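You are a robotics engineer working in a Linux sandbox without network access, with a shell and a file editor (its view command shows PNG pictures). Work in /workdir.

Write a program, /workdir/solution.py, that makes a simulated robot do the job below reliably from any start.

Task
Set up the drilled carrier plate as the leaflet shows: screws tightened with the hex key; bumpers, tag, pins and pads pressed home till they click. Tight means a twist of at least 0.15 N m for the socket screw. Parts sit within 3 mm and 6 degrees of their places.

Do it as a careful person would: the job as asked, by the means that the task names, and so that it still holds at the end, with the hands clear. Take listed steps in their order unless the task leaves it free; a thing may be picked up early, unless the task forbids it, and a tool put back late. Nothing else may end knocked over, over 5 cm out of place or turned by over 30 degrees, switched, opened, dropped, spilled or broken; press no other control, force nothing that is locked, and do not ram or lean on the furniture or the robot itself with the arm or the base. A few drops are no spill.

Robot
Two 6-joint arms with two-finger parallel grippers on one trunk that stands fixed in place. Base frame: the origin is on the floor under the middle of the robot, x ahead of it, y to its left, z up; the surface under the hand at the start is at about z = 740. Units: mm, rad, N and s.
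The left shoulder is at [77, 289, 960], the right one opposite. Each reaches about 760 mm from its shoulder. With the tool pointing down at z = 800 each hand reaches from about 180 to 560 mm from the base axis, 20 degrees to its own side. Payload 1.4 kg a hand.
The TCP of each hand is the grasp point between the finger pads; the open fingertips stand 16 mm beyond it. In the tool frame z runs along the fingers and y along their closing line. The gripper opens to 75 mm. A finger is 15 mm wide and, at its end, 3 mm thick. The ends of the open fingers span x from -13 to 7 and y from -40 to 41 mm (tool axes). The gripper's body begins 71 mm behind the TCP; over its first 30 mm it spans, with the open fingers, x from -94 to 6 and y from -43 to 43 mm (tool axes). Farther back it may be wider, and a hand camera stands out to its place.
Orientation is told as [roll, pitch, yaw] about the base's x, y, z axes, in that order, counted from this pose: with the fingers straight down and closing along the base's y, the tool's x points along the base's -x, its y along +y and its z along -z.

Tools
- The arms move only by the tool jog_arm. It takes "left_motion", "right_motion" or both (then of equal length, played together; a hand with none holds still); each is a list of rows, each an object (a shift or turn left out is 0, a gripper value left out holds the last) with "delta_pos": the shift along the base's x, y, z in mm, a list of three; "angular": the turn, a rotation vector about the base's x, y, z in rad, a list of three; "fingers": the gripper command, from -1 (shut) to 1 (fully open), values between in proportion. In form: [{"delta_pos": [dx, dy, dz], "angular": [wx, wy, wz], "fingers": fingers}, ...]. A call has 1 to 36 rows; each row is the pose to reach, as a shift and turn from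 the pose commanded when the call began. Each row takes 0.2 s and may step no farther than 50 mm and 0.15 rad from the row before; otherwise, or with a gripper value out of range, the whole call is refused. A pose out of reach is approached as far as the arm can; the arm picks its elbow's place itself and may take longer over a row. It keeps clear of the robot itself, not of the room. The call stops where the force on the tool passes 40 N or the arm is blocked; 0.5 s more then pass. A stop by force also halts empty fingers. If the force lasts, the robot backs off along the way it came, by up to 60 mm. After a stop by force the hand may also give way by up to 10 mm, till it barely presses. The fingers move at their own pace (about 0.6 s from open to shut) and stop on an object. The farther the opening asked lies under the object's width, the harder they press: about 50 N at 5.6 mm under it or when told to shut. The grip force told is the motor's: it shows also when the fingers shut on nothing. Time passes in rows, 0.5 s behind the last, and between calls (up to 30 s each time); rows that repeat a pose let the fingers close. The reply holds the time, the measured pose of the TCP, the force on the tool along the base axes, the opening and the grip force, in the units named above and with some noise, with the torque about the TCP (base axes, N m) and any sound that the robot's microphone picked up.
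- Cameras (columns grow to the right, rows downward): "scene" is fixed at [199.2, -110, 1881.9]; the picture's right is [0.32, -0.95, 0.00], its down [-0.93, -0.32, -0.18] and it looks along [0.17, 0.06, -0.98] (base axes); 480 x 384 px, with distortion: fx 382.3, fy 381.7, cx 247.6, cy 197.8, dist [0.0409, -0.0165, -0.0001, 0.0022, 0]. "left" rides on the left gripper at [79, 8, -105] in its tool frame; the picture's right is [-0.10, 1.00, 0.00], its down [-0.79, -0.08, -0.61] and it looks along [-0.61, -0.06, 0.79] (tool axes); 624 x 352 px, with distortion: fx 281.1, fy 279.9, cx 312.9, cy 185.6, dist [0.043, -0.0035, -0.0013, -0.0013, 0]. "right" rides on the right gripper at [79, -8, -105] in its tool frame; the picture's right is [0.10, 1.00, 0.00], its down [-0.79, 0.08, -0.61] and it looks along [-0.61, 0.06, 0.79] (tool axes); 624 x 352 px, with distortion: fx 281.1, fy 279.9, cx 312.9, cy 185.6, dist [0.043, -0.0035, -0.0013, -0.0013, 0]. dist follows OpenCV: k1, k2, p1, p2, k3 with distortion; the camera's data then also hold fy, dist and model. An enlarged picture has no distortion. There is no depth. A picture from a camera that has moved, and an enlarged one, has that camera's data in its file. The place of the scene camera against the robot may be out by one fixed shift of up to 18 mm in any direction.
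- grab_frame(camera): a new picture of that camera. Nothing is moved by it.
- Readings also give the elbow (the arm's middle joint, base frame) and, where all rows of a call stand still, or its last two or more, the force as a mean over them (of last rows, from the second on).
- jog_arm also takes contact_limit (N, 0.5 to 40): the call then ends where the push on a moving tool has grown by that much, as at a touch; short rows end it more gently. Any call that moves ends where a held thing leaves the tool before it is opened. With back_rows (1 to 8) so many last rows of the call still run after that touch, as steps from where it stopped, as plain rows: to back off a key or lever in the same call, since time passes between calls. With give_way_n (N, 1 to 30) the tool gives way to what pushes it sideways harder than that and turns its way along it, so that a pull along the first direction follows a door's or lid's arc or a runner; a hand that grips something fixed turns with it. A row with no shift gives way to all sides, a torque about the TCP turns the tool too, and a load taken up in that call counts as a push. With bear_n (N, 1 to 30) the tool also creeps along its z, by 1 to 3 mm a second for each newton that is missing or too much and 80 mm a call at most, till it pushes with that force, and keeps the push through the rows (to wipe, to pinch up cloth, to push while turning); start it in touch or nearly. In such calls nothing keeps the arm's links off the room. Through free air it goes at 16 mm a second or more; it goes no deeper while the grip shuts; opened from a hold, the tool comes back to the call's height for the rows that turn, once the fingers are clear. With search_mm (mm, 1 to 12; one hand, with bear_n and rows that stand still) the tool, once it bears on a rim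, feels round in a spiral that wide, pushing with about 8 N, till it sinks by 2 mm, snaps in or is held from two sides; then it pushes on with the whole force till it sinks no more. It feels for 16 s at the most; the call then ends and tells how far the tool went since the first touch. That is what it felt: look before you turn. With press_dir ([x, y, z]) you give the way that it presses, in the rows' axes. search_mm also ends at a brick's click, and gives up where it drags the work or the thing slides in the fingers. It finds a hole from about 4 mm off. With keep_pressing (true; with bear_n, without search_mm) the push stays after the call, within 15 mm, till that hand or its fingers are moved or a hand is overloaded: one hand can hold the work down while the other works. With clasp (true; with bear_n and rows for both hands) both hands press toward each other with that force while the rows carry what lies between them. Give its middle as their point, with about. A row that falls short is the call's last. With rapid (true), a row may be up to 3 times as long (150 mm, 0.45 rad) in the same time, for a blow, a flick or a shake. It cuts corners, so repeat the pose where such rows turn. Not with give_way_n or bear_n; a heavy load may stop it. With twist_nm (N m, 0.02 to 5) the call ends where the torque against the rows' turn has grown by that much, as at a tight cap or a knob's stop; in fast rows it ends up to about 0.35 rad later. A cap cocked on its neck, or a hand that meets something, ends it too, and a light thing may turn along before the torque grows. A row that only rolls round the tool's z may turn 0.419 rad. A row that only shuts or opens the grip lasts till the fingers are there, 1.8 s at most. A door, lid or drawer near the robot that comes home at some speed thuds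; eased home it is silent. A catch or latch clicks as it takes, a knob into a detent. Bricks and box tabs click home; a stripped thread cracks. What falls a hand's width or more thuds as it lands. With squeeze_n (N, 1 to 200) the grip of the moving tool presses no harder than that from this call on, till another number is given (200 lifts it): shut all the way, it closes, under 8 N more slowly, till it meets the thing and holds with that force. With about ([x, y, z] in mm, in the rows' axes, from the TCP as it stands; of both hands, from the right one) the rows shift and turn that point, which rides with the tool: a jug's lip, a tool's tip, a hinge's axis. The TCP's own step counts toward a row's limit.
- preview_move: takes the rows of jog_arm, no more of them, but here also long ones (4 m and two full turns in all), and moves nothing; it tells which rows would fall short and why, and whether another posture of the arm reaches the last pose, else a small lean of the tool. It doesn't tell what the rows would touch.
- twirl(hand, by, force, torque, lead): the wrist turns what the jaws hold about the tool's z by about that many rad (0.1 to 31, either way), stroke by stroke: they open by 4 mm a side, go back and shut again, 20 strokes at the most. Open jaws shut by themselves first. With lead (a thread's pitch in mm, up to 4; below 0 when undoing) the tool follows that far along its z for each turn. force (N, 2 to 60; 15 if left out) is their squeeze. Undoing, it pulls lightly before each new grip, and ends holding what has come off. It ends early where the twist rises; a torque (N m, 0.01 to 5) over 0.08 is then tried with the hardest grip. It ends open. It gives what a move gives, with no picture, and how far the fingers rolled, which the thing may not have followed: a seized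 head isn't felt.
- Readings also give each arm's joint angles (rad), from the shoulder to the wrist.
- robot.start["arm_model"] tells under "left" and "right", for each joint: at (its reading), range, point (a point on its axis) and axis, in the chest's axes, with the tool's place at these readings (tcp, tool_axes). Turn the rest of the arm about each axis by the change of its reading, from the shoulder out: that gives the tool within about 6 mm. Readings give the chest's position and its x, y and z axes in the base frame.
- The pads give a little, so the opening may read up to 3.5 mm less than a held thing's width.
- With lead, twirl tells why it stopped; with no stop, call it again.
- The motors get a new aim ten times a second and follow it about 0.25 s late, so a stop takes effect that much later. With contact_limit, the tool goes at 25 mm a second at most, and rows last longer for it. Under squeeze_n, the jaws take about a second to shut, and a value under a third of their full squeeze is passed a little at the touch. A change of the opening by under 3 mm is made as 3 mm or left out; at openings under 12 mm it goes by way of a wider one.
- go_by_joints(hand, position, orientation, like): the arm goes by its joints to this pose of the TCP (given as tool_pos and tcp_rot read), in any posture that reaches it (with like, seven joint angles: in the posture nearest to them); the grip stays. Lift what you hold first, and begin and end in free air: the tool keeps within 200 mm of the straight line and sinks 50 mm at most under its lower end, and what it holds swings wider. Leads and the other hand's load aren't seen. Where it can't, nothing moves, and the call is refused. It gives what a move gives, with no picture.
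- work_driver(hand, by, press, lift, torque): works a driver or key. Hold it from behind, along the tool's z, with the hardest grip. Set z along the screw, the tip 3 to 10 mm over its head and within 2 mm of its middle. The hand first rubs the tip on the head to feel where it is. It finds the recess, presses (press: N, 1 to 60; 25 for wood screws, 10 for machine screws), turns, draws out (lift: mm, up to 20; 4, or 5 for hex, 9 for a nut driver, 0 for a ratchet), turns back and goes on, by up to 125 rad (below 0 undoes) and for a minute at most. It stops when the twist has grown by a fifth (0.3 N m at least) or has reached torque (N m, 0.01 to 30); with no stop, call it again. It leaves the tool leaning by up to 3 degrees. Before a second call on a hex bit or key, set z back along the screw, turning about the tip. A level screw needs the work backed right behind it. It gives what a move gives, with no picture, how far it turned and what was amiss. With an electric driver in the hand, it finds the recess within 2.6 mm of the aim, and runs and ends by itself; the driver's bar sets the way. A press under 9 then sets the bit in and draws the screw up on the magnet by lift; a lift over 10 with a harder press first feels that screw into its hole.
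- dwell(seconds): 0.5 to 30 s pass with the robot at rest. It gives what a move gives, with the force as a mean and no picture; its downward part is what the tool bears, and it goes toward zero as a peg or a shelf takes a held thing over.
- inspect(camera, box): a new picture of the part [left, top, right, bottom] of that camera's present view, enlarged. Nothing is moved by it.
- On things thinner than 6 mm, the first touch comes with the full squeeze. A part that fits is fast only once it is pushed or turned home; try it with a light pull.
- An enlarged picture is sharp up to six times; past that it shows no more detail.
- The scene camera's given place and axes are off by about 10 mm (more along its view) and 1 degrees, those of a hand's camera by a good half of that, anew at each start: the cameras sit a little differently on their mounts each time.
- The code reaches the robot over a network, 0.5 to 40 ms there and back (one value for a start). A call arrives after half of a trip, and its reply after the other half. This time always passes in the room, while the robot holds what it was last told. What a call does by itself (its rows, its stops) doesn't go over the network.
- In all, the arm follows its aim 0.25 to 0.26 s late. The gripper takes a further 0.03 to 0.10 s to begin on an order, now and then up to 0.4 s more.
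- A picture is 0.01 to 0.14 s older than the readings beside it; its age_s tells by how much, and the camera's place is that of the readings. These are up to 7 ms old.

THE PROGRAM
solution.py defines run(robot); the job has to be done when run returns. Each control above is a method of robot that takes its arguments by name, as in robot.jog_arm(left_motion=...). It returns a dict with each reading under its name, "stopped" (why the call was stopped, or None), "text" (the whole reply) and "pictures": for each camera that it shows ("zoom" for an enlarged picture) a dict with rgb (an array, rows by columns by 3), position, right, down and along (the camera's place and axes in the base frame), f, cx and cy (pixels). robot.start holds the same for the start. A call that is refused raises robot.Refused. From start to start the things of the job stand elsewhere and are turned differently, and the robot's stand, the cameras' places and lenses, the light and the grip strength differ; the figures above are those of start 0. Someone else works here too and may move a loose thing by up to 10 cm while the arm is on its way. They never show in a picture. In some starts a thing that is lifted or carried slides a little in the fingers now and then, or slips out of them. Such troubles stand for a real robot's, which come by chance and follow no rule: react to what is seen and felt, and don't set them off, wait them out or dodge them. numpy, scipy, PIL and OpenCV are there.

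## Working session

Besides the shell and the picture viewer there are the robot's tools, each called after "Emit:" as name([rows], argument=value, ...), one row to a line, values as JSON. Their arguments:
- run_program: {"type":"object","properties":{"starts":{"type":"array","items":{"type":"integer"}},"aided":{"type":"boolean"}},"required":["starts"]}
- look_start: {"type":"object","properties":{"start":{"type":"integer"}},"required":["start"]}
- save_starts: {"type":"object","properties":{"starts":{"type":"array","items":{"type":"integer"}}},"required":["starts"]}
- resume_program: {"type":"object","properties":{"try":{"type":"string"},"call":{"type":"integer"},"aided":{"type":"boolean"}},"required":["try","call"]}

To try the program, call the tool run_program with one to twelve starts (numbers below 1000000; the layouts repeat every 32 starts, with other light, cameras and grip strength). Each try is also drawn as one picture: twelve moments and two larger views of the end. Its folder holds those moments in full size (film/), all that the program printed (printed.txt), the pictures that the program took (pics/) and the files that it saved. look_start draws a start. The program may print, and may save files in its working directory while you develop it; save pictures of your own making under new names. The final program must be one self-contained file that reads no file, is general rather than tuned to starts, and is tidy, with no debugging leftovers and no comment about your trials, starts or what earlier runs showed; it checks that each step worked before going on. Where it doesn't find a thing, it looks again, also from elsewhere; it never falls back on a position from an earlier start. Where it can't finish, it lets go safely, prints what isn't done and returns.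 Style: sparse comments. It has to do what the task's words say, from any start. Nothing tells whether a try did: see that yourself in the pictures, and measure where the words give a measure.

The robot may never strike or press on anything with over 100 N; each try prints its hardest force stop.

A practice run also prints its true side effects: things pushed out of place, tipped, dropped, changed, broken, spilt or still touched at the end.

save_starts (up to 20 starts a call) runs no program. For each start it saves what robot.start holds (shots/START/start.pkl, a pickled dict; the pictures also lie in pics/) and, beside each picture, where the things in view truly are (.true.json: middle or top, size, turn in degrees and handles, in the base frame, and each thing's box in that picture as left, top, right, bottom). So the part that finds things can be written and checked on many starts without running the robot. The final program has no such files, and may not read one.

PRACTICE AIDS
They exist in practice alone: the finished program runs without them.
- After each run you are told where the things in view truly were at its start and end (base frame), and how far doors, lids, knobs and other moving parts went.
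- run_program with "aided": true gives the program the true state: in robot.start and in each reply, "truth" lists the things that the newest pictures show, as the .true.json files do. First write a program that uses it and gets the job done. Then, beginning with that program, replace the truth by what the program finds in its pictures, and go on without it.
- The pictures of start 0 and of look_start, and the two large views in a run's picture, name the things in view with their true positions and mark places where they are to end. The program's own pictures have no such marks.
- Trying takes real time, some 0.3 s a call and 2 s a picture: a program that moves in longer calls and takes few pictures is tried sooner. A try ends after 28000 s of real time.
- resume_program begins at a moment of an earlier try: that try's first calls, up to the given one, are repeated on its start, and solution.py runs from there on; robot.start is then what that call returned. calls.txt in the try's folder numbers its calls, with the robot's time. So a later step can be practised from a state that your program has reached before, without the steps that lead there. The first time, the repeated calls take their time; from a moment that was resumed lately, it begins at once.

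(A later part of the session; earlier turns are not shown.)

```bash
cd /workdir; cat src/h_moves.py src/i_hands.py src/j_fit.py dev/drive.py dev/harness.py
```

```text
# ---------------------------------------------------------------- moving about and looking round

def parked(arm):
    return arm.solve(arm.aimed(270, 1010, 0.6 * np.sign(arm.base[1]), 0))


def is_parked(arm):
    return abs(arm.goal - parked(arm)).max() < 0.1


def perch(arm, room, cloud, M, extra):
    """Poses that lead up from M until the hand is clear of everything, and then so many steps up and inward."""
    path = [M]
    while len(path) < 40:
        clear = room.lack(M[None], cloud, 3)[0] <= 0
        if clear and not extra:
            break
        extra -= clear
        inward = unit((arm.base - M[:3, 3]) * (1, 1, 0))
        for pull in range(8 * (clear or len(path) > 8), 60, 4):
            up = shift(10 * EZ + pull * inward) @ M
            if joint_slack(arm.rough(up)) > 0.08 and room.lack(up[None], cloud)[0] <= max(0, room.lack(M[None], cloud)[0]):
                break
        else:
            break
        M = up
        path.append(M)
    return path


def hand_distance(tools, cloud, other):
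    """How near the cloud comes, in any of these tool poses, to the other hand and what it holds."""
    P = np.vstack([apply(inv(other.pose()) @ M, cloud[0][::3]) for M in tools])
    least = other.hand().distance(P * other.mirror).min()
    return min(least, other.held.shape.distance(apply(inv(other.grip), P)).min()) if other.held else least


def free_path(arm, room, cloud, start, end, other=None):
    """Joint angles for a way between two poses that keeps clear of the room, and of the other hand if given."""
    def clear(a, b):
        poses = np.array([arm.pose(q) for q in np.linspace(a, b, int(abs(a - b).max() / 0.05) + 3)])
        lack = room.lack(poses, cloud, 3)
        return lack.max() <= max(4, lack[0], lack[-1]) and (not other or hand_distance(poses, cloud, other) >= apart)

    apart = other and min(25, 0.7 * hand_distance([start, end], cloud, other))
    for extra in (0, 2, 5, 9, 14)[:1 if other else 5]:
        up, down = ([arm.solve(M) for M in perch(arm, room, cloud, pose, extra)] for pose in (start, end))
        middle = arm.solve(arm.aimed(300, 1000, (up[-1][0] + down[-1][0]) / 2, 0.1, (up[-1][5] + down[-1][5]) / -2))
        if clear(up[-1], down[-1]):
            return up[1:] + down[::-1]
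        if extra > 2 and clear(up[-1], middle) and clear(middle, down[-1]):
            return up[1:] + [middle] + down[::-1]
    rng = np.random.default_rng(0)
    for spread in np.linspace(0.1, 0.6, 80):
        middle = np.where(rng.random(6) < 0.5, up[-1], down[-1]) + spread * rng.standard_normal(6) * (0.6, 0.5, 0.5, 1, 1, 1)
        if joint_slack(middle) > 0.1 and clear(up[-1], middle) and clear(middle, down[-1]):
            return up[1:] + [middle] + down[::-1]
    raise Trouble('there is no free way for the arm')


class Worker:
    """Both arms, and what they know of the bench."""

    def __init__(self, robot):
        self.link = Link(robot)
        self.arms = [Arm(self.link, name) for name in BASES]
        self.world, self.rng = None, np.random.default_rng(0)

    def other(self, arm):
        return self.arms[arm is self.arms[0]]

    def travel(self, arm, M, width=None, alone=True):
        other = self.other(arm)
        if alone:
            self.park(other)
        arm.local = np.eye(4) if gap(arm.pose(arm.goal), M)[0] > 120 else arm.local
        cloud = hand_cloud(arm, max(arm.width(), width or 0), True)
        path = free_path(arm, Room(self.world, arm.held, other.held), cloud, arm.pose(arm.goal), M, None if is_parked(other) else other)
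        arm.follow(path, width=width, step=35 if arm.held else 42, rest=2)

    def park(self, arm):
        if not is_parked(arm):
            self.travel(arm, arm.pose(parked(arm)), alone=False)

    def calibration_poses(self, arm, plate):
        options = []
        for _ in range(400):
            spot = apply(plate, (0, self.rng.uniform(-90, 90), 0))
            tilt, side, roll = self.rng.uniform((-0.3, -0.3, -1.2), (0.7, 0.3, 1.2))
            M = arm.viewing(spot, rz(heading(spot - arm.base)) @ ry(-tilt) @ rx(side) @ rz(roll) @ DOWN, self.rng.uniform(250, 330))
            if (joint_slack(arm.rough(M)) > 0.2 and 900 < M[2, 3] < 990 and 250 < M[0, 3] < plate[0, 3] + 30
                    and M[1, 3] * np.sign(arm.base[1]) > -130 and (M @ arm.eye)[0, 3] > 200):
                options.append(arm.rough(M))
        options = np.array(options).reshape(-1, 6)
        picks = [np.median(options, axis=0)]
        for _ in range(min(7, len(options))):
            picks.append(options[np.min([norm((options - q) * (1.5, 1, 1, 1, 1, 0.6), axis=1) for q in picks], axis=0).argmax()])
        return picks[1:]

    def survey(self):
        """Look over the bench, calibrate on the plate, and find the things."""
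        views = []
        for arm in self.arms:
            arm.follow([parked(arm)], rest=2, width=75)
        for arm in self.arms:
            own, sure = [], arm.find_fingers()
            for radius, z, tilt, bearings in ((290, 950, -0.28, (0.5, 0.05, -0.4, -0.85)), (430, 950, 0.12, (-0.8, -0.4, 0, 0.4))):
                for bearing in bearings:
                    arm.follow([arm.solve(arm.aimed(radius, z, bearing * np.sign(arm.base[1]), tilt))], rest=2, step=45)
                    sure = sure or arm.find_fingers()
                    own.append(arm.look())
            for view in own:
                arm.place(view)
            arm.wood, found = find_wood(own), find_plate(own)
            if not found or not sure:
                arm.follow([parked(arm)])
                raise Trouble(f'the {arm.name} camera does not find the plate or its own fingers')
            poses = self.calibration_poses(arm, level(found.pose, PLATE_TOP))
            while poses:
                arm.follow([poses.pop(int(np.argmin([abs(q - arm.goal).max() for q in poses])))], rest=2, step=45)
                own.append(arm.look())
            arm.follow([parked(arm)], step=45)
            views += own
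        self.world = World(learn_arms(self.arms, views), views)
        self.stock_take(views)

    def look_at(self, spot, earlier=(), arms=None):
        """A picture of the spot from well above the things, from a side that the earlier views lack."""
        room, options = Room(self.world), []
        sides = [unit(view.pose[:3, 3] - spot) for view in earlier if norm(view.pose[:3, 3] - spot) < 330]
        for arm in arms or self.arms:
            if arm.held is None:
                draws = self.rng.uniform((-0.6, -0.4, -1.6, 200, -0.4), (0.5, 0.4, 1.6, 380, 0.1), (300, 5))
                tools = np.array([arm.viewing(spot, rz(heading(spot - arm.base)) @ ry(-tilt) @ rx(side) @ rz(roll) @ DOWN, far, (0, up, 1))
                                  for tilt, side, roll, far, up in draws])
                good = (joint_slack(arm.rough(tools)) > 0.2) & (tools[:, 2, 3] > 880) & (tools[:, 1, 3] * np.sign(arm.base[1]) > -130)
                good[good] = room.lack(tools[good], hand_cloud(arm, 75), 3) < -15
                for M, far in zip(tools[good], draws[good, 3]):
                    side = unit((M @ arm.eye)[:3, 3] - spot)
                    cost = far / 150 - 2 * side[2] - 1.5 * min([0.6] + [angle(side, old) for old in sides]) + 0.25 * abs(arm.rough(M) - arm.goal).max()
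                    options.append((cost, arm, M))
        if not options:
            return []
        _, arm, M = min(options, key=lambda option: option[0])
        self.travel(arm, M, 75)
        return [arm.look()]

    def look_round(self, views, count):
        """More pictures, of the stretches of the bench that the views show least."""
        world, grid = self.world, self.world.grid(25)[1:, 1:].reshape(-1, 3) + 15 * EZ
        grid = grid[(grid[:, 0] > 190) & (np.min([norm((grid - base)[:, :2], axis=1) for base in BASES.values()], axis=0) < 760)]
        for thing in world.all(LEAFLET):
            at = apply(inv(thing.pose), grid)
            grid = grid[(at[:, 0] < -100) | (abs(at[:, 1]) > 230)]
        seen = sum((world.coverage(view, grid) for view in views), np.zeros(len(grid)))
        near = np.exp(-(norm(grid[:, None] - grid, axis=2) / 90) ** 2)
        for _ in range(count):
            i = np.argmax(near @ np.exp(-seen))
            new = self.look_at(grid[i], views)
            seen += 0.3 * near[i] + sum(world.coverage(view, grid) for view in new)
            views += new

    def stock_take(self, views):
        """Find every thing, looking again where one is missing or unsure."""
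        world = self.world
        self.look_round(views, 5)
        for attempt in range(3):
            world.find_missing(views)
            unsure = [thing for thing in world.things if thing.fill < 0.66 - 0.12 * attempt]
            if attempt == 2 or not unsure and not world.missing():
                break
            for thing in sorted(unsure, key=lambda thing: thing.middle()[1])[:8]:
                views += self.look_at(thing.middle(), views)
                world.things.remove(thing)
            self.look_round(views, 5 if len(world.missing()) > len(unsure) else 0)
        for arm in self.arms:
            self.park(arm)
        return views


# ---------------------------------------------------------------- picking up, passing on and setting down

SQUEEZE = {BUMPER: 25, PAD: 25}


class Gone(Trouble):
    """A thing is not where it was thought to be."""


def around(thing, pose, margin):
    corners = apply(pose, thing.kind.corners)
    return np.vstack([corners + margin * e for e in (EX, -EX, EY, -EY)])


def colour_fill(world, view, kind, pose):
    """From -1 to 1: how much of the thing's outline shows its colour."""
    middles, normals = kind.painted.skin
    facing = np.maximum(normals @ unit(apply(inv(pose), view.pose[:3, 3]) - kind.shape.middle), 0)
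    votes = Evidence(world, [view], kind.colour, []).read(0, apply(pose, middles))
    return facing @ votes / (facing @ (votes != 0) + 0.1 * facing.sum())


class Handler(Worker):
    def opening(self, arm, room, tool, width):
        """The widest useful opening for which there is room."""
        for spare in (20, 14):
            if room.lack(tool[None], hand_cloud(arm, min(75, width + spare)), 1)[0] <= 0:
                return min(75, width + spare)
        return min(75, width + 9)

    def examine(self, arm, thing, doubt):
        """Measure a resting thing from close by; the arm's own height error is learnt with it."""
        view, old = arm.look(around(thing, thing.pose, 6 + 2 * doubt)), thing.middle()
        turn = 1e-3 if thing.kind.round and abs(thing.pose[2, 2]) > 0.999 else 0.03 * doubt
        found = fit(thing.shape, thing.pose, [(view, view.pose)], [doubt, doubt, 0.5 * doubt, 0.006, 0.006, turn], shift(old),
                    self.world.blockers(thing), colour=thing.kind.colour)
        fill, middle = colour_fill(self.world, view, thing.kind, found.pose), apply(found.pose, thing.shape.middle)
        note('view', view, 'examine', thing.kind.name, found.pose)
        note('examine', thing.kind.name, found.score, fill, found.count, middle - old)
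        if found.score < 0.3 or fill < -0.1:
            raise Gone(f'the {thing.kind.name} is not where it was')
        thing.pose = frame(rz(rotvec(found.pose @ inv(thing.pose))[2]), (*middle[:2], old[2])) @ shift(-old) @ thing.pose
        arm.local = shift(0, 0, old[2] - middle[2]) @ arm.local

    def grip(self, arm, thing, leg, opening):
        """Shut the fingers on the thing."""
        tool = arm.pose()
        arm.fingers(0, SQUEEZE.get(thing.kind, 200))
        note('closed', arm.width(), leg.width, self.link.reply[arm.name + '_finger_force'], untwist(inv(tool) @ arm.pose()) * (1, 1, 1, 57, 57, 57))
        if not leg.width - (7 if thing.kind in SQUEEZE else 4) < arm.width() < leg.width + 2.5:
            arm.fingers(opening)
            return False
        arm.held, arm.grip, arm.span = thing, inv(tool) @ thing.pose, leg.width
        return True

    def let_go(self, arm, spare=8):
        arm.fingers(min(75, arm.span + spare))
        arm.held = None

    def pick(self, thing, leg):
        arm, grasp = leg.arm, inv(thing.pose) @ leg.take
        opening = self.opening(arm, Room(self.world, thing), leg.take, leg.width)
        way = perch(arm, Room(self.world), hand_cloud(arm, opening), leg.take, 0)
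        above = shift(way[min(2, len(way) - 1)][:3, 3] - leg.take[:3, 3])
        self.travel(arm, way[-1], opening)
        self.examine(arm, thing, 3.0)
        arm.line(above @ thing.pose @ grasp, step=12)
        self.examine(arm, thing, 1.2)
        arm.line(thing.pose @ grasp, step=10)
        arm.settle(thing.pose @ grasp, 0.8, (0, 0, 10), 4)
        note('miss', untwist(inv(thing.pose @ grasp) @ arm.pose()) * (1, 1, 1, 57, 57, 57))
        gripped = self.grip(arm, thing, leg, opening)
        arm.line(above @ thing.pose @ grasp, step=10)
        if not gripped:
            raise Gone(f'the fingers missed the {thing.kind.name}')
        self.check_grip(arm)

    def fit_held(self, arm, view, doubt, others=()):
        """Measure how the thing sits in the fingers."""
        thing = arm.held
        for wider in (1, 3):
            found = fit(thing.shape, view.tool @ arm.grip, [(view, view.pose)], wider * doubt * np.array([1, 0.4, 1, 0.008, 0.04, 0.008]),
                        view.tool @ shift(0, 0, 8), lambda view: [(view.hand, view.tool, 0.8), *others], colour=thing.kind.colour)
            note('held', thing.kind.name, found.score, found.count, untwist(shift(0, 0, -8) @ inv(view.tool) @ found.pose @ inv(arm.grip) @ shift(0, 0, 8)) * (1, 1, 1, 57, 57, 57))
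            if found.score > 0.42 - 0.04 * wider:
                arm.grip = inv(view.tool) @ found.pose
                note('view', view, 'held', thing.kind.name, found.pose)
                return True
        note('view', view, 'not held', thing.kind.name, found.pose)
        return False

    def check_grip(self, arm):
        if arm.width() < arm.span - 8:
            raise Trouble(f'the {arm.held.kind.name} slipped out')
        return self.fit_held(arm, arm.look(around(arm.held, arm.pose() @ arm.grip, 8)), 1.5)

    def hand_over(self, thing, leg):
        giver, taker, opening = leg.before.arm, leg.arm, leg.width + 12
        self.travel(giver, leg.leave)
        self.check_grip(giver)
        thing.pose = giver.pose() @ giver.grip
        spin = inv(thing.pose) @ leg.take @ inv(leg.grasp)
        grasp = frame(rz(np.arctan2(spin[1, 0] - spin[0, 1], spin[0, 0] + spin[1, 1]) * thing.kind.round)) @ leg.grasp
        self.travel(taker, thing.pose @ grasp @ shift(0, 0, -45), opening, alone=False)
        for doubt, back in ((3.0, 18), (1.2, 0)):
            thing.pose = giver.pose() @ giver.grip
            view = taker.look(around(thing, thing.pose, 6 + 2 * doubt))
            found = fit(thing.shape, thing.pose, [(view, view.pose)], [doubt] * 3 + [0.01 * doubt] * 3, shift(thing.middle()),
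                        lambda view: [(view.hand, view.tool, 1), (giver.hand(), giver.pose(), 1.5)], colour=thing.kind.colour)
            note('view', view, 'offered', thing.kind.name, found.pose)
            note('offered', found.score, found.count, apply(found.pose, thing.shape.middle) - thing.middle(), 'apart', hand_distance([taker.pose()], hand_cloud(taker, opening), giver))
            if found.score > 0.3:
                taker.local = thing.pose @ inv(found.pose) @ taker.local
            taker.line(thing.pose @ grasp @ shift(0, 0, -back), step=10)
        thing.pose = giver.pose() @ giver.grip
        taker.settle(thing.pose @ grasp, 0.8, (0, 0, 10), 4)
        note('miss', untwist(inv(thing.pose @ grasp) @ taker.pose()) * (1, 1, 1, 57, 57, 57))
        note('view', taker.look(), 'meeting', thing.kind.name, thing.pose)
        gripped = self.grip(taker, thing, leg, opening)
        if gripped:
            self.let_go(giver, 10)
        free = giver if gripped else taker
        free.line(free.pose(free.goal) @ shift(0, 0, -45), step=12)
        self.park(free)
        if not gripped:
            raise Trouble(f'the other hand missed the {thing.kind.name}')
        self.check_grip(taker)

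    def aim(self, arm, pose, tool, rise=0.0):
        """The tool pose, turned like the given one, that holds the part so far above the pose."""
        if arm.held.kind.round:
            spin = inv(pose) @ tool @ arm.grip
            pose = pose @ frame(rz(np.arctan2(spin[1, 0] - spin[0, 1], spin[0, 0] + spin[1, 1])))
        return shift(0, 0, rise) @ pose @ inv(arm.grip)

    def rise(self, arm, height=22):
        start = arm.pose(arm.goal)
        arm.line(perch(arm, Room(self.world, arm.held), hand_cloud(arm, arm.width(), True), start, 3)[:1 + round(height / 10)][-1], step=10)

    def set_down(self, arm, pose, tool):
        thing = arm.held
        self.travel(arm, self.aim(arm, pose, tool, 20))
        self.check_grip(arm)
        arm.line(self.aim(arm, pose, tool, -5), step=5)
        thing.pose = level(arm.pose() @ arm.grip, pose[2, 3])
        self.let_go(arm)
        self.rise(arm)


# ---------------------------------------------------------------- fitting the parts

class Fitter(Handler):
    def sight(self, arm, seat, doubt):
        """Measure the held part, and the plate around its seat, from where the hand is."""
        thing, world, spot = arm.held, self.world, apply(seat.pose, (0, 0, seat.entry))
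        wide = arm.look()
        close = arm.look(np.vstack([around(thing, arm.pose() @ arm.grip, 6), spot + box(-16, 16, -16, 16, 0, 0)]))
        note('view', wide, 'wide', 'plate', world.plate)
        others = world.blockers(thing)
        self.fit_held(arm, close, 0.5 * doubt, others(close)[1:])
        found = fit(PLATE, world.plate, [(view, view.pose) for view in (wide, close)], [doubt] * 3 + [0.004 * doubt] * 3, shift(spot),
                    lambda view: [b for b in others(view) if b[0] is not PLATE] + [(thing.shape, view.tool @ arm.grip, 0.8)])
        note('plate', found.score, found.count, untwist(shift(-spot) @ found.pose @ inv(world.plate) @ shift(spot)) * (1, 1, 1, 57, 57, 57))
        if found.score > 0.35:
            arm.local = world.plate @ inv(found.pose) @ arm.local
        return found.score > 0.35

    def offset(self, arm, seat):
        return apply(inv(seat.pose) @ arm.pose(), arm.grip[:3, 3])

    def push(self, arm, seat, tool, force):
        """Press the held part down with this force; returns its height over the seat."""
        arm.bear(self.aim(arm, seat.pose, tool, max(self.offset(arm, seat)[2], 0)), -force * EZ, arm.grip[:3, 3])
        note('push', force, self.offset(arm, seat), np.degrees((inv(seat.pose) @ arm.pose() @ arm.grip)[:2, 2]), 'F', np.array(self.link.reply[arm.name + '_wrist_force']), arm.width())
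        return self.offset(arm, seat)[2]

    def line_up(self, arm, seat, tool, nudge):
        """Steer the held part by the camera until it hovers right over its seat; returns that tool pose."""
        arm.line(nudge @ self.aim(arm, seat.pose, tool, seat.entry + 2.5), step=8)
        for limit in (0.45, 0.55, 0.7, 0.9, np.inf):
            self.sight(arm, seat, 1.0)
            hover = nudge @ self.aim(arm, seat.pose, tool, seat.entry + 2.5)
            miss = (arm.pose() @ arm.grip - hover @ arm.grip)[:3, 3]
            note('hover', self.offset(arm, seat))
            if norm(miss[:2]) < limit:
                return hover
            arm.settle(hover, 0.35, arm.grip[:3, 3], 2)

    def enter(self, arm, seat, tool):
        """Bring the held part over its seat and get it started there."""
        self.travel(arm, self.aim(arm, seat.pose, tool, seat.entry + 14))
        self.sight(arm, seat, 2.0)
        for dx, dy in ((0, 0), (0, 0), (1.2, 0), (-1.2, 0), (0, 1.2), (0, -1.2)):
            hover = self.line_up(arm, seat, tool, shift(rz(heading(tool[:3, 0])) @ (dx, dy, 0)))
            arm.line(shift(0, 0, -5.5) @ hover, step=3)
            note('touch', self.offset(arm, seat))
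            if any(self.push(arm, seat, tool, force) < seat.entry - 3 for force in (2, 4, 7)):
                return
            self.sight(arm, seat, 1.0)
            x, y, z = self.offset(arm, seat)
            note('seen', x, y, z)
            if z < seat.entry - 1.5 or z < seat.entry - 0.4 and np.hypot(x, y) < 0.6:
                return
            self.push(arm, seat, tool, 0)
            arm.line(self.aim(arm, seat.pose, tool, seat.entry + 6), step=8)
        raise Trouble(f'the {seat.kind.name} does not go in at {seat.name}')
def carry(job,seat,only=9):
    W=job.world
    plans=[(p,t) for t in W.all(seat.kind) if not t.home for p in [plan_route(W,job.arms,t,[seat])] if p and len(p[1])<=only]
    if not plans: raise Trouble('no plan')
    (cost,legs,_,tool),thing=min(plans,key=lambda p:p[0][0])
    note('=====',seat.name,seat.kind.name,[(l.arm.name,l.aloft,l.width,round(np.degrees(angle(l.take[:3,2],-EZ)))) for l in legs if l.take is not None],'lean',np.degrees(angle(tool[:3,2],-EZ)),cost,'t',job.link.reply['t'])
    for leg in legs:
        if leg.aloft: job.hand_over(thing,leg)
        elif leg.take is not None:
            if leg.before: job.set_down(leg.before.arm,leg.leave@inv(leg.before.grasp),leg.leave)
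            job.pick(thing,leg)
    return legs[-1].arm,thing,tool
def run(robot):
    job,spy=restore(robot)
    if job is None:
        job=Handler(spy);job.survey();print(check_world(job.world,startno()),[(x.kind.name,round(x.fill,2)) for x in job.world.things if x.fill<.55]);checkpoint(job,'survey')
    job.__class__=Fitter
    W=job.world;steps=make_steps(W)
    for seat in [steps[0][1],steps[0][0],steps[2][4],steps[3][0],steps[3][1],steps[4][0],steps[4][2],steps[5][0]]:
      try:
        arm,thing,tool=carry(job,seat)
        job.enter(arm,seat,tool)
        job.link.heard=''
        for F in (5,8,12,16,20,25,30):
            z=job.push(arm,seat,tool,F)
            if job.link.heard or (seat.kind is GUIDE and z<1): break
        job.push(arm,seat,tool,2);job.sight(arm,seat,1.);note('seated',job.offset(arm,seat));job.push(arm,seat,tool,0)
        job.let_go(arm);thing.pose,thing.home=seat.pose,True
        job.rise(arm)
        note('view',arm.look(around(thing,thing.pose,14)),'after',thing.kind.name,thing.pose)
        checkpoint(job,seat.name+' '+seat.kind.name)
      except Trouble as e:
        print('trouble',seat.name,seat.kind.name,e);break
      finally: keep(VIEWS,f'/workdir/dev/ins{startno()}b.pkl')
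import lib,io
from lib import *
KINDS={k.name:k for k in (LEAFLET,TRAY,RACK,BLOCK,KEY,*PARTS,Kind('plate','steel',1,PLATE))}
class P(pickle.Pickler):
    def persistent_id(s,o):
        if isinstance(o,Kind) and o.name in KINDS: return ('k',o.name)
        if isinstance(o,Shape):
            for k in KINDS.values():
                if o is k.shape: return ('s',k.name)
        if isinstance(o,Spy): return ('r','')
class U(pickle.Unpickler):
    def persistent_load(s,i): return KINDS[i[1]] if i[0]=='k' else KINDS[i[1]].shape if i[0]=='s' else s.robot
class Spy:
    def __init__(s,robot): s.robot,s.start,s.Refused,s.n,s.log=robot,robot.start,robot.Refused,0,open('log.txt','w');NOTEFILE[0]=s.log
    def __getattr__(s,name):
        def f(**a):
            t0=time.time();r=getattr(s.robot,name)(**a);s.n+=1
            extra=r['text'] if name not in('jog_arm','inspect','grab_frame') or r.get('stopped') or any(w in r['text'].lower() for w in('click','thud','crack','heard','sound','short')) else ''
            extra=' | '.join(l for l in extra.split('\n') if not l.startswith(('left_','right_','chest','t:')) and 'joints allow a turn' not in l)
            print(s.n,name,r.get('t'),{k:(len(v) if 'motion' in k else v) for k,v in a.items()},extra[:400],file=s.log,flush=True);return r
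        return f
def startno(): return int(os.getcwd().split('start')[-1].split('_')[0])
def checkpoint(job,tag=''):
    spy=job.link.robot;os.makedirs('/workdir/dev/ck',exist_ok=True)
    job.link.reply={k:v for k,v in job.link.reply.items() if k not in('pictures','truth')}
    with open(f"/workdir/dev/ck/{startno()}_{job.link.reply['t']:.1f}.pkl",'wb') as f: P(f).dump((job,spy.n))
    print(f"CK {tag} call {spy.n} t {job.link.reply['t']:.1f} cpu {time.process_time():.0f}",flush=True)
def load_ck(path,robot=None):
    with open(path,'rb') as f: u=U(f);u.robot=robot;o=u.load()
    return o
def restore(robot):
    spy=Spy(robot)
    if robot.start['t']==0: return None,spy
    c=min(glob.glob(f'/workdir/dev/ck/{startno()}_*.pkl'),key=lambda p:(round(abs(float(p.split('_')[-1][:-4])-robot.start['t']),1),-os.path.getmtime(p)))
    job,spy.n=load_ck(c,spy);print('resumed',os.path.basename(c),'at',robot.start['t']);job.link.reply=robot.start if 'left_tool_pos' in robot.start else job.link.reply
    return job,spy
def keep(views,name):
    pickle.dump([{k:v for k,v in w.__dict__.items() if k not in('arm','hand','tones')}|dict(name=w.arm.name,eye=w.arm.eye,wood=w.arm.wood,width=2*w.hand.hulls[0][0,1]) for w in views],open(name,'wb'))
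def kept(name):
    out=[]
    for d in pickle.load(open(name,'rb')):
        v=View.__new__(View);v.__dict__.update(d);v.hand=make_hand(d['width']);v.arm=type('A',(),dict(wood=d['wood'],name=d['name'],eye=d['eye']));out.append(v)
    return out
def check_world(W,n):
    G=inv(gauge(W.plate));msg=[]
    for t in truth(n):
        k=TRUE[t['name']];c=[(norm(apply(G,x.middle())-t['centre']),i,x) for i,x in enumerate(W.all(k))]
        if not c or min(c)[0]>8: msg.append(f"MISS {k.name} {t['centre']} {min(c)[0] if c else 0:.0f}");continue
        e,_,x=min(c);tilt=np.degrees(angle(x.pose[:3,2],EZ))
        if abs(tilt-t['tilt'])>9: msg.append(f"tilt {k.name} {tilt:.0f}/{t['tilt']}")
        elif k is GUIDE and abs(wrap(heading((G@x.pose)[:3,0])-np.radians(t['yaw'])))>.15: msg.append(f"yaw {np.degrees(heading((G@x.pose)[:3,0])):.0f}/{t['yaw']}")
    return msg+[f'count {k.name} {len(W.all(k))}' for k in (LEAFLET,TRAY,RACK,BLOCK,KEY,*PARTS) if len(W.all(k))!=k.count]
```

```bash
cd /workdir; cat src/g_plan.py
```

```text
# ---------------------------------------------------------------- room for the hands

class Room:
    """Height maps of all that stands about, widened by growing margins."""
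    CELL, CORNER, SIZE = 2.0, np.array([-100.0, -900]), (620, 900)
    WIDENING = (1, 2, 3, 5, 7, 10, 14)

    def __init__(self, world, *without):
        top = np.full(self.SIZE, 1000, np.float32)
        low, high = world.bench.kind.corners.min(0), world.bench.kind.corners.max(0)
        self.fill(top, box(low[0] - 400, high[0], low[1] - 300, high[1] + 55, 0, 150), world.bench.pose, 600)
        self.fill(top, box(low[0] - 400, high[0], low[1] - 45, high[1] + 55, -1, 0), world.bench.pose, 600)
        self.fill(top, box(-100, 170, -450, 450, 0, 870), np.eye(4))
        for base in BASES.values():
            self.fill(top, prism(circle(*base[:2], 70, 8), 0, 1050), np.eye(4))
        for shape, pose in [(PLATE, world.plate)] + [(thing.shape, thing.pose) for thing in world.things if thing not in without]:
            for hull in shape.hulls:
                self.fill(top, hull, pose)
        maps = []
        for step in range(1, self.WIDENING[-1] + 1):
            top = cv2.dilate(top, cv2.getStructuringElement(cv2.MORPH_CROSS if step % 2 == 0 else cv2.MORPH_RECT, (3, 3)))
            maps += [top] * (step in self.WIDENING)
        self.maps = np.array(maps).ravel()

    def fill(self, top, hull, pose, carve=0):
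        P = apply(pose, hull)
        first, last = (np.clip(np.int32((corner[:2] - self.CORNER) // self.CELL + extra), 0, self.SIZE)
                       for corner, extra in ((P.min(0), 0), (P.max(0), 1)))
        x, y = (self.CORNER[i] + self.CELL * (np.arange(first[i], last[i], dtype=np.float32) + 0.5) for i in (0, 1))
        above, below = np.float32(P[:, 2].max()), np.float32(0)
        for a, b, c, d in np.float32(planes(P)):
            z = (-d - a * x[:, None] - b * y) / (c if abs(c) > 0.02 else np.float32(0.02))
            above, below = (np.minimum(above, z), below) if c >= -0.02 else (above, np.maximum(below, z))
        patch = top[first[0]:last[0], first[1]:last[1]]
        patch[...] = np.where(above > np.maximum(below, P[:, 2].min()), above if carve else np.maximum(above, patch), patch)

    def lack(self, tools, cloud, ease=0):
        """How far each tool pose would have to rise for the cloud to be clear; ease asks for more room."""
        points, grade = cloud
        level = np.minimum(np.array([0, 1, 3])[grade] + (0, 1, 2, 4)[ease], len(self.WIDENING) - 1)
        air = np.array([(1.2, 2.5, 6), (1.2, 3.5, 10), (1.2, 5, 15), (18, 20, 24)], np.float32)[ease, grade]
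        P = np.float32(tools[:, :3, :3]) @ points.T + np.float32(tools[:, :3, 3:])
        i, j = (np.int32((P[:, k] - self.CORNER[k]) / self.CELL).clip(0, self.SIZE[k] - 1) for k in (0, 1))
        return (self.maps.take((level * self.SIZE[0] + i) * self.SIZE[1] + j) + air - P[:, 2]).max(1, initial=-99)


def make_hand_points():
    hand = make_hand(0)
    fine, coarse = hand.surface(7), hand.surface(20)
    return np.float32(np.vstack([fine[(fine[:, 2] > -25) | (fine[:, 0] > 20)], coarse[(coarse[:, 2] <= -25) & (coarse[:, 0] <= 20)]]))


HAND_POINTS = make_hand_points()


def hand_cloud(arm, width, loaded=False):
    """Points on the hand and on what it holds, each with a grade of how much room it needs."""
    points = HAND_POINTS[(HAND_POINTS[:, 1] != 0) | (HAND_POINTS[:, 2] < -72)]
    inner = HAND_POINTS[(HAND_POINTS[:, 1] == 0) & (HAND_POINTS[:, 2] >= -72)]
    moving = np.sign(points[:, 1]) * ((points[:, 2] > -61) | (abs(points[:, 1]) == 31))
    points = np.vstack([points + np.outer(moving, EY) * width / 2, inner + EY * width / 2, inner - EY * width / 2])
    grade = np.int32(points[:, 2] < -5) + ((points[:, 2] < -45) & (points[:, 0] < 60))
    points = points * arm.mirror
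    if loaded and arm.held:
        points = np.vstack([points, apply(arm.grip, arm.held.kind.corners)])
    return np.float32(points), np.r_[grade, np.zeros(len(points) - len(grade), int)]


def reach_cost(arm, tools):
    """Infinite where a pose, or the way up from it, is out of reach; else the more, the nearer the joints' limits."""
    slack = joint_slack(arm.rough(tools))
    return np.where((slack > 0.13) & (joint_slack(arm.rough(shift(0, 0, 30) @ tools)) > 0.05), 4 * np.maximum(0.42 - slack, 0), np.inf)


def pose_costs(arm, room, tools, widths, spare):
    """The cost of each tool pose (grasp by turn) with the fingers open by so much more than the grasp's width."""
    costs = reach_cost(arm, tools)
    for width in np.unique(widths):
        cloud = hand_cloud(arm, min(width + spare, 75))
        left = np.isfinite(costs) & (widths == width)[:, None]
        for ease, penalty in enumerate((np.inf, 1.2, 0.4)):
            tight = room.lack(tools[left], cloud, ease) > 0
            costs[left] += np.where(tight, penalty, 0)
            left[left] = ~tight
    return costs


# ---------------------------------------------------------------- grasps and routes

FINGER_FACE = planes(np.array([(6, 16), (-6.5, 16), (7, -71), (-92, -71), (-88, -48), (-32, -14)]))
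# For each kind, where it can be held: the width there, the zone along its axis, and heights within the zone.
ZONES = {SCREW: ((13, 25, 33, (28.5, 30.5, 33)), (7.8, 0, 25, (4, 9, 15))),
         TAG: ((28, 10, 22, (13, 16, 19)), (8, 0, 10, (0, 2))),
         BUMPER: ((28, 0, 18, (5, 7.5, 10, 13, 15.5)),),
         PAD: ((24, 0, 14, (4, 7.3, 9, 10.6, 12.5)),),
         THIN_PIN: ((20, 14.5, 54, (22, 34, 46)), (12, 55, 80, (66,))),
         THICK_PIN: ((24, 14.5, 54, (22, 34, 46)), (16, 55, 80, (66,))),
         SHORT_POST: ((20, 14.5, 44, (20, 29, 39)), (11.8, 1, 14.5, (5,))),
         TALL_POST: ((20, 14.5, 64, (23, 40, 56)),),
         GUIDE: ((50, 0, 18, (5, 7.5, 10, 12.5, 15)), (42, 0, 18, (7.3, 8.8, 10.2))),
         KEY: ((69.4, KEY_LENGTH - 18, KEY_LENGTH, (KEY_LENGTH - 9,)), (16, KEY_LENGTH - 18, KEY_LENGTH, (KEY_LENGTH - 9,)))}


def off_finger(P):
    return (P[:, ::2] @ FINGER_FACE[:, :2].T + FINGER_FACE[:, 2]).max(1)


class Leg:
    """A stretch of a thing's route, in one hand. The grasp is the tool's pose in the thing's frame."""

    def __init__(self, arm, grasp, width, cost, take=None, before=None, leave=None, aloft=False):
        self.arm, self.grasp, self.width, self.cost = arm, grasp, width, cost
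        self.take, self.before, self.leave, self.aloft = take, before, leave, aloft

    def chain(self):
        return (self.before.chain() if self.before else []) + [self]


@functools.lru_cache
def grasps(kind):
    found, points = [], kind.shape.surface(2.5)
    for zone, (width, z0, z1, heights) in enumerate(ZONES[kind]):
        across = zone and not kind.round
        ahead = 8 * EX * (kind is GUIDE and not across)
        axis = np.outer(np.arange(z0 + 0.25, z1, 0.5), EZ) + ahead
        for height, lean, depth in itertools.product(heights, np.radians([*range(-180, 180, 15), 38, 50, 55]), (10, 13, 15.5) if kind is SCREW else (10,)):
            R = rz(across * np.pi / 2) @ ry(-lean) @ DOWN
            grasp = frame(R, height * EZ + ahead - depth * R[:, 2])
            touch = 0.5 * np.sum(off_finger(apply(inv(grasp), axis)) < -0.3)
            body = apply(inv(grasp), points)
            if touch < 5 or body[:, 2].min() < -55 or (off_finger(body[abs(body[:, 1]) > width / 2 + 0.3]) < 1.8).any():
                continue
            if kind is GUIDE and across and height - 6 * np.cos(lean) - 6 * abs(np.sin(lean)) > 2.4:
                continue
            found.append(Leg(None, grasp, width, 0.12 * max(0, 14 - touch) * kind.round + 0.015 * abs(height - kind.shape.middle[2]) +
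                             0.1 * (depth - 10) + (1.5 if across and kind is GUIDE else 0.3 * zone)))
    return found


def spins(count):
    return np.array([frame(rz(a)) for a in np.arange(count) * 2 * np.pi / count])


def stack(legs):
    return np.array([leg.grasp for leg in legs]), np.array([leg.width for leg in legs]), np.array([leg.cost for leg in legs])


def stances(arm, room, kind, pose, legs, spare, exact=False):
    """For each leg, the cheapest tool pose at a thing in this pose, and its cost; exact keeps the grasp unturned."""
    grasp, widths, _ = stack(legs)
    tools = pose @ spins(24) @ grasp[:, None] if kind.round else pose @ grasp[:, None]
    if not kind.round and not exact:
        turned = np.diag([-1, -1, 1, 1]) @ grasp
        turned[:, 0, 3] += 16 * (kind is GUIDE) * (widths == 50)
        tools = np.concatenate([tools, pose @ turned[:, None]], 1)
    costs = pose_costs(arm, room, tools, widths, spare)
    costs += 1.6 * (1 + tools[..., 2, 2]) + 4 * np.maximum(-tools[..., 2, 0] - 0.55, 0) + 0.25 * (1 + tools[..., 0, 0])
    if abs(pose[2, 2]) < 0.9:
        costs += 6 * abs(tools[..., 2, 1])
    best = costs.argmin(1)
    return tools[np.arange(len(legs)), best], costs.min(1)


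def pickups(arms, room, kind, pose, before=None, leave=None, cost=0):
    found = []
    for arm in arms:
        for option, tool, extra in zip(grasps(kind), *stances(arm, room, kind, pose, grasps(kind), 9)):
            if np.isfinite(extra):
                grasp = option.grasp if kind.round else inv(pose) @ tool
                found.append(Leg(arm, grasp, option.width, cost + option.cost + extra, tool, before, leave))
    return found


def setdowns(room, kind, pose, legs):
    """The legs that can put the thing in this pose, each as (cost, leg, tool pose)."""
    found = []
    for arm in dict.fromkeys(leg.arm for leg in legs):
        own = [leg for leg in legs if leg.arm is arm]
        found += [(leg.cost + extra, leg, tool) for leg, tool, extra in zip(own, *stances(arm, room, kind, pose, own, 7, True))]
    return sorted((option for option in found if np.isfinite(option[0])), key=lambda option: option[0])


def relays(world, arms, room, kind, legs):
    """The legs that follow from setting the thing down on a free spot."""
    spots = np.mgrid[240:560:10, -160:161:10, 0:1].reshape(3, -1).T * 1.0
    floors = world.floor(spots[:, None] + np.c_[circle(0, 0, kind.shape.radius + 6, 8), np.zeros(8)])
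    spots[:, 2] = floors[:, 0]
    free = room.lack(np.array([shift(spot) for spot in spots]), (np.float32(prism(circle(0, 0, kind.shape.radius, 8), 2, 2)), np.full(16, 2)), 1) < 10
    spots, found = spots[free & (np.ptp(floors, axis=1) == 0)], []
    for _ in range(5):
        if len(spots):
            spot = spots[np.argmin(norm(spots[:, :2] - (370, 0), axis=1))]
            spots = spots[norm(spots - spot, axis=1) > 60]
            for spin in spins(1 if kind.round else 8):
                pose = shift(spot) @ spin
                for cost, leg, tool in setdowns(room, kind, pose, legs)[:1]:
                    found += pickups(arms, room, kind, pose, leg, tool, cost + 2)
    return found


def meetings(kind):
    """Poses between the arms in which a thing can change hands, by direction of its axis and turn about it."""
    k = np.arange(40) + 0.5
    axes = [frame(rz(2.4 * i) @ ry(np.arccos(1 - i / 20))) for i in k]
    return np.array([shift(x, 0, z) @ R @ spins(8) @ shift(-kind.shape.middle * EZ) for x, z in ((340, 1000), (430, 960)) for R in axes])


def meeting_costs(arm, room, poses, legs):
    tools = poses @ stack(legs)[0][:, None, None]
    slack = np.minimum(joint_slack(arm.rough(tools)), joint_slack(arm.rough(tools @ shift(0, 0, -45))) + 0.1)
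    wrist = (tools @ (-44, 0, -166, 1))[..., :3]
    good = (slack > 0.25) & (wrist[..., 1] * np.sign(arm.base[1]) > 45) & (wrist[..., 2] > 930) & (wrist[..., 0] > 200)
    good &= (tools @ (90, 0, -120, 1))[..., 2] > 890
    looks_up = 0.79 * tools[..., 2, 2] - 0.61 * tools[..., 2, 0]
    return np.float32(np.where(good, 2 * np.maximum(0.6 - slack, 0) + 0.8 * (1 + looks_up), np.inf))


def handovers(arms, room, kind, legs, options):
    """The legs that follow from passing the thing to the other hand, which takes it by one of the options."""
    poses, found = meetings(kind), []
    for giver, taker in (arms, arms[::-1]):
        given = sorted((leg for leg in legs if leg.arm is giver), key=lambda leg: leg.cost)[:40]
        if not given or not options[taker]:
            continue
        give, take = meeting_costs(giver, room, poses, given), meeting_costs(taker, room, poses, options[taker])
        turns = np.arange(0, 8, 1 if kind.round else 4)
        for option, costs in zip(options[taker], take):
            total = give[:, None] + np.stack([np.roll(costs, -turn, 1) for turn in turns])
            cheapest = total.min((2, 3)) + stack(given)[2][:, None]
            best = None
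            for g, t in zip(*np.unravel_index(np.argsort(cheapest, axis=None), cheapest.shape)):
                if cheapest[g, t] >= (best[0] if best else np.inf):
                    break
                apart = hands_apart(given[g], taker, option, turns[t])
                cost = cheapest[g, t] + 0.3 * max(0, 9 - apart)
                if apart > 3 and (not best or cost < best[0]):
                    best = cost, g, t
            if best:
                cost, g, t = best
                pose = poses[np.unravel_index(total[g, t].argmin(), costs.shape)]
                grasp = spins(8)[turns[t]] @ option.grasp
                found.append(Leg(taker, grasp, option.width, cost + option.cost + 3, pose @ grasp, given[g], pose @ given[g].grasp, True))
    return found


def hands_apart(first, taker, second, turn):
    """The clearance between two hands on one thing, each part way open."""
    relative = inv(first.grasp) @ frame(rz(turn * np.pi / 4)) @ second.grasp
    if norm(relative[:3, 3]) < 9:
        return 0
    least = np.inf
    for a, b, M, arm in ((first, second, relative, taker), (second, first, inv(relative), first.arm)):
        for spare in (0, 9):
            least = min(least, make_hand(a.width + 9 - spare).distance(apply(M, sparse_cloud(arm, b.width + spare)) * arm.mirror * (1, -1, 1)).min())
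            if least < 3:
                return least
    return least


@functools.lru_cache(50)
def sparse_cloud(arm, width):
    points = hand_cloud(arm, width)[0]
    return points[np.unique(points // np.where(points[:, 2:] > -5, 1, np.where(points[:, 2:] > -45, 9, 30)), axis=0, return_index=True)[1]]


def plan_route(world, arms, thing, seats):
    """The cheapest way to bring the thing into one of the seats: its legs, the seat, and the last tool pose."""
    kind, room = thing.kind, Room(world, thing)
    legs = [Leg(arm, inv(arm.grip), arm.span, 0) for arm in arms if arm.held is thing] or pickups(arms, room, kind, thing.pose)
    ends = []
    for depth in range(3):
        for seat in seats:
            ends += [(cost + 3.5 * angle(tool[:3, 2], -EZ) ** 3, leg.chain(), seat, tool) for cost, leg, tool in setdowns(room, kind, seat.pose, legs)]
        best = min(ends, key=lambda end: end[0], default=None)
        if depth == 2 or best and (depth or best[0] < 3.8):
            return best
        further = relays(world, arms, room, kind, legs) if legs and kind in (GUIDE, BUMPER, PAD) and depth < 2 else []
        if not further and depth < 2:
            options = {}
            for arm in arms:
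                own = [Leg(arm, option.grasp, option.width, option.cost) for option in grasps(kind)]
                options[arm] = [leg for seat in seats for _, leg, _ in setdowns(room, kind, seat.pose, own)[:14]]
                options[arm] += [leg for leg in own if depth == 0 and round(12 * angle(leg.grasp[:3, 2], EZ) / np.pi) % 3 == 0]
            further = handovers(arms, room, kind, legs, options)
        legs = further


class Seat:
    """Where a part belongs: its pose there, and how far above that it first meets its counterpart."""

    def __init__(self, world, name, kind, x, y, z, entry, yaw=0.0):
        self.name, self.kind, self.entry, self.thing = name, kind, entry, None
        self.local = frame(rz(yaw), (x, y, z))
        self.pose = world.plate @ self.local


def make_steps(world):
    """The leaflet's steps, each a list of seats."""
    def hole(name, kind, depth):
        return Seat(world, name, kind, *HOLES[name][:2], -depth, depth)

    posts = {'D': SHORT_POST, 'E': SHORT_POST, 'A': TALL_POST, 'C': TALL_POST}
    return [[Seat(world, name, GUIDE, 0, side * 124, 0, 11, side * np.pi / 2) for name, side in (('left', 1), ('right', -1))],
            [Seat(world, name, SCREW, *HOLES[name][:2], 0, 18) for name in ('left', 'right')],
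            [hole('tag', TAG, 10)] + [Seat(world, f'corner {i + 1}', BUMPER, x, y, 0, 13) for i, (x, y) in enumerate(STUDS)],
            [hole('thin', THIN_PIN, 14.5), hole('thick', THICK_PIN, 14.5)],
            [hole(name, kind, 14.5) for name, kind in posts.items()],
            [Seat(world, name, PAD, *HOLES[name][:2], kind.height - 22.5, 8) for name, kind in posts.items()]]
```

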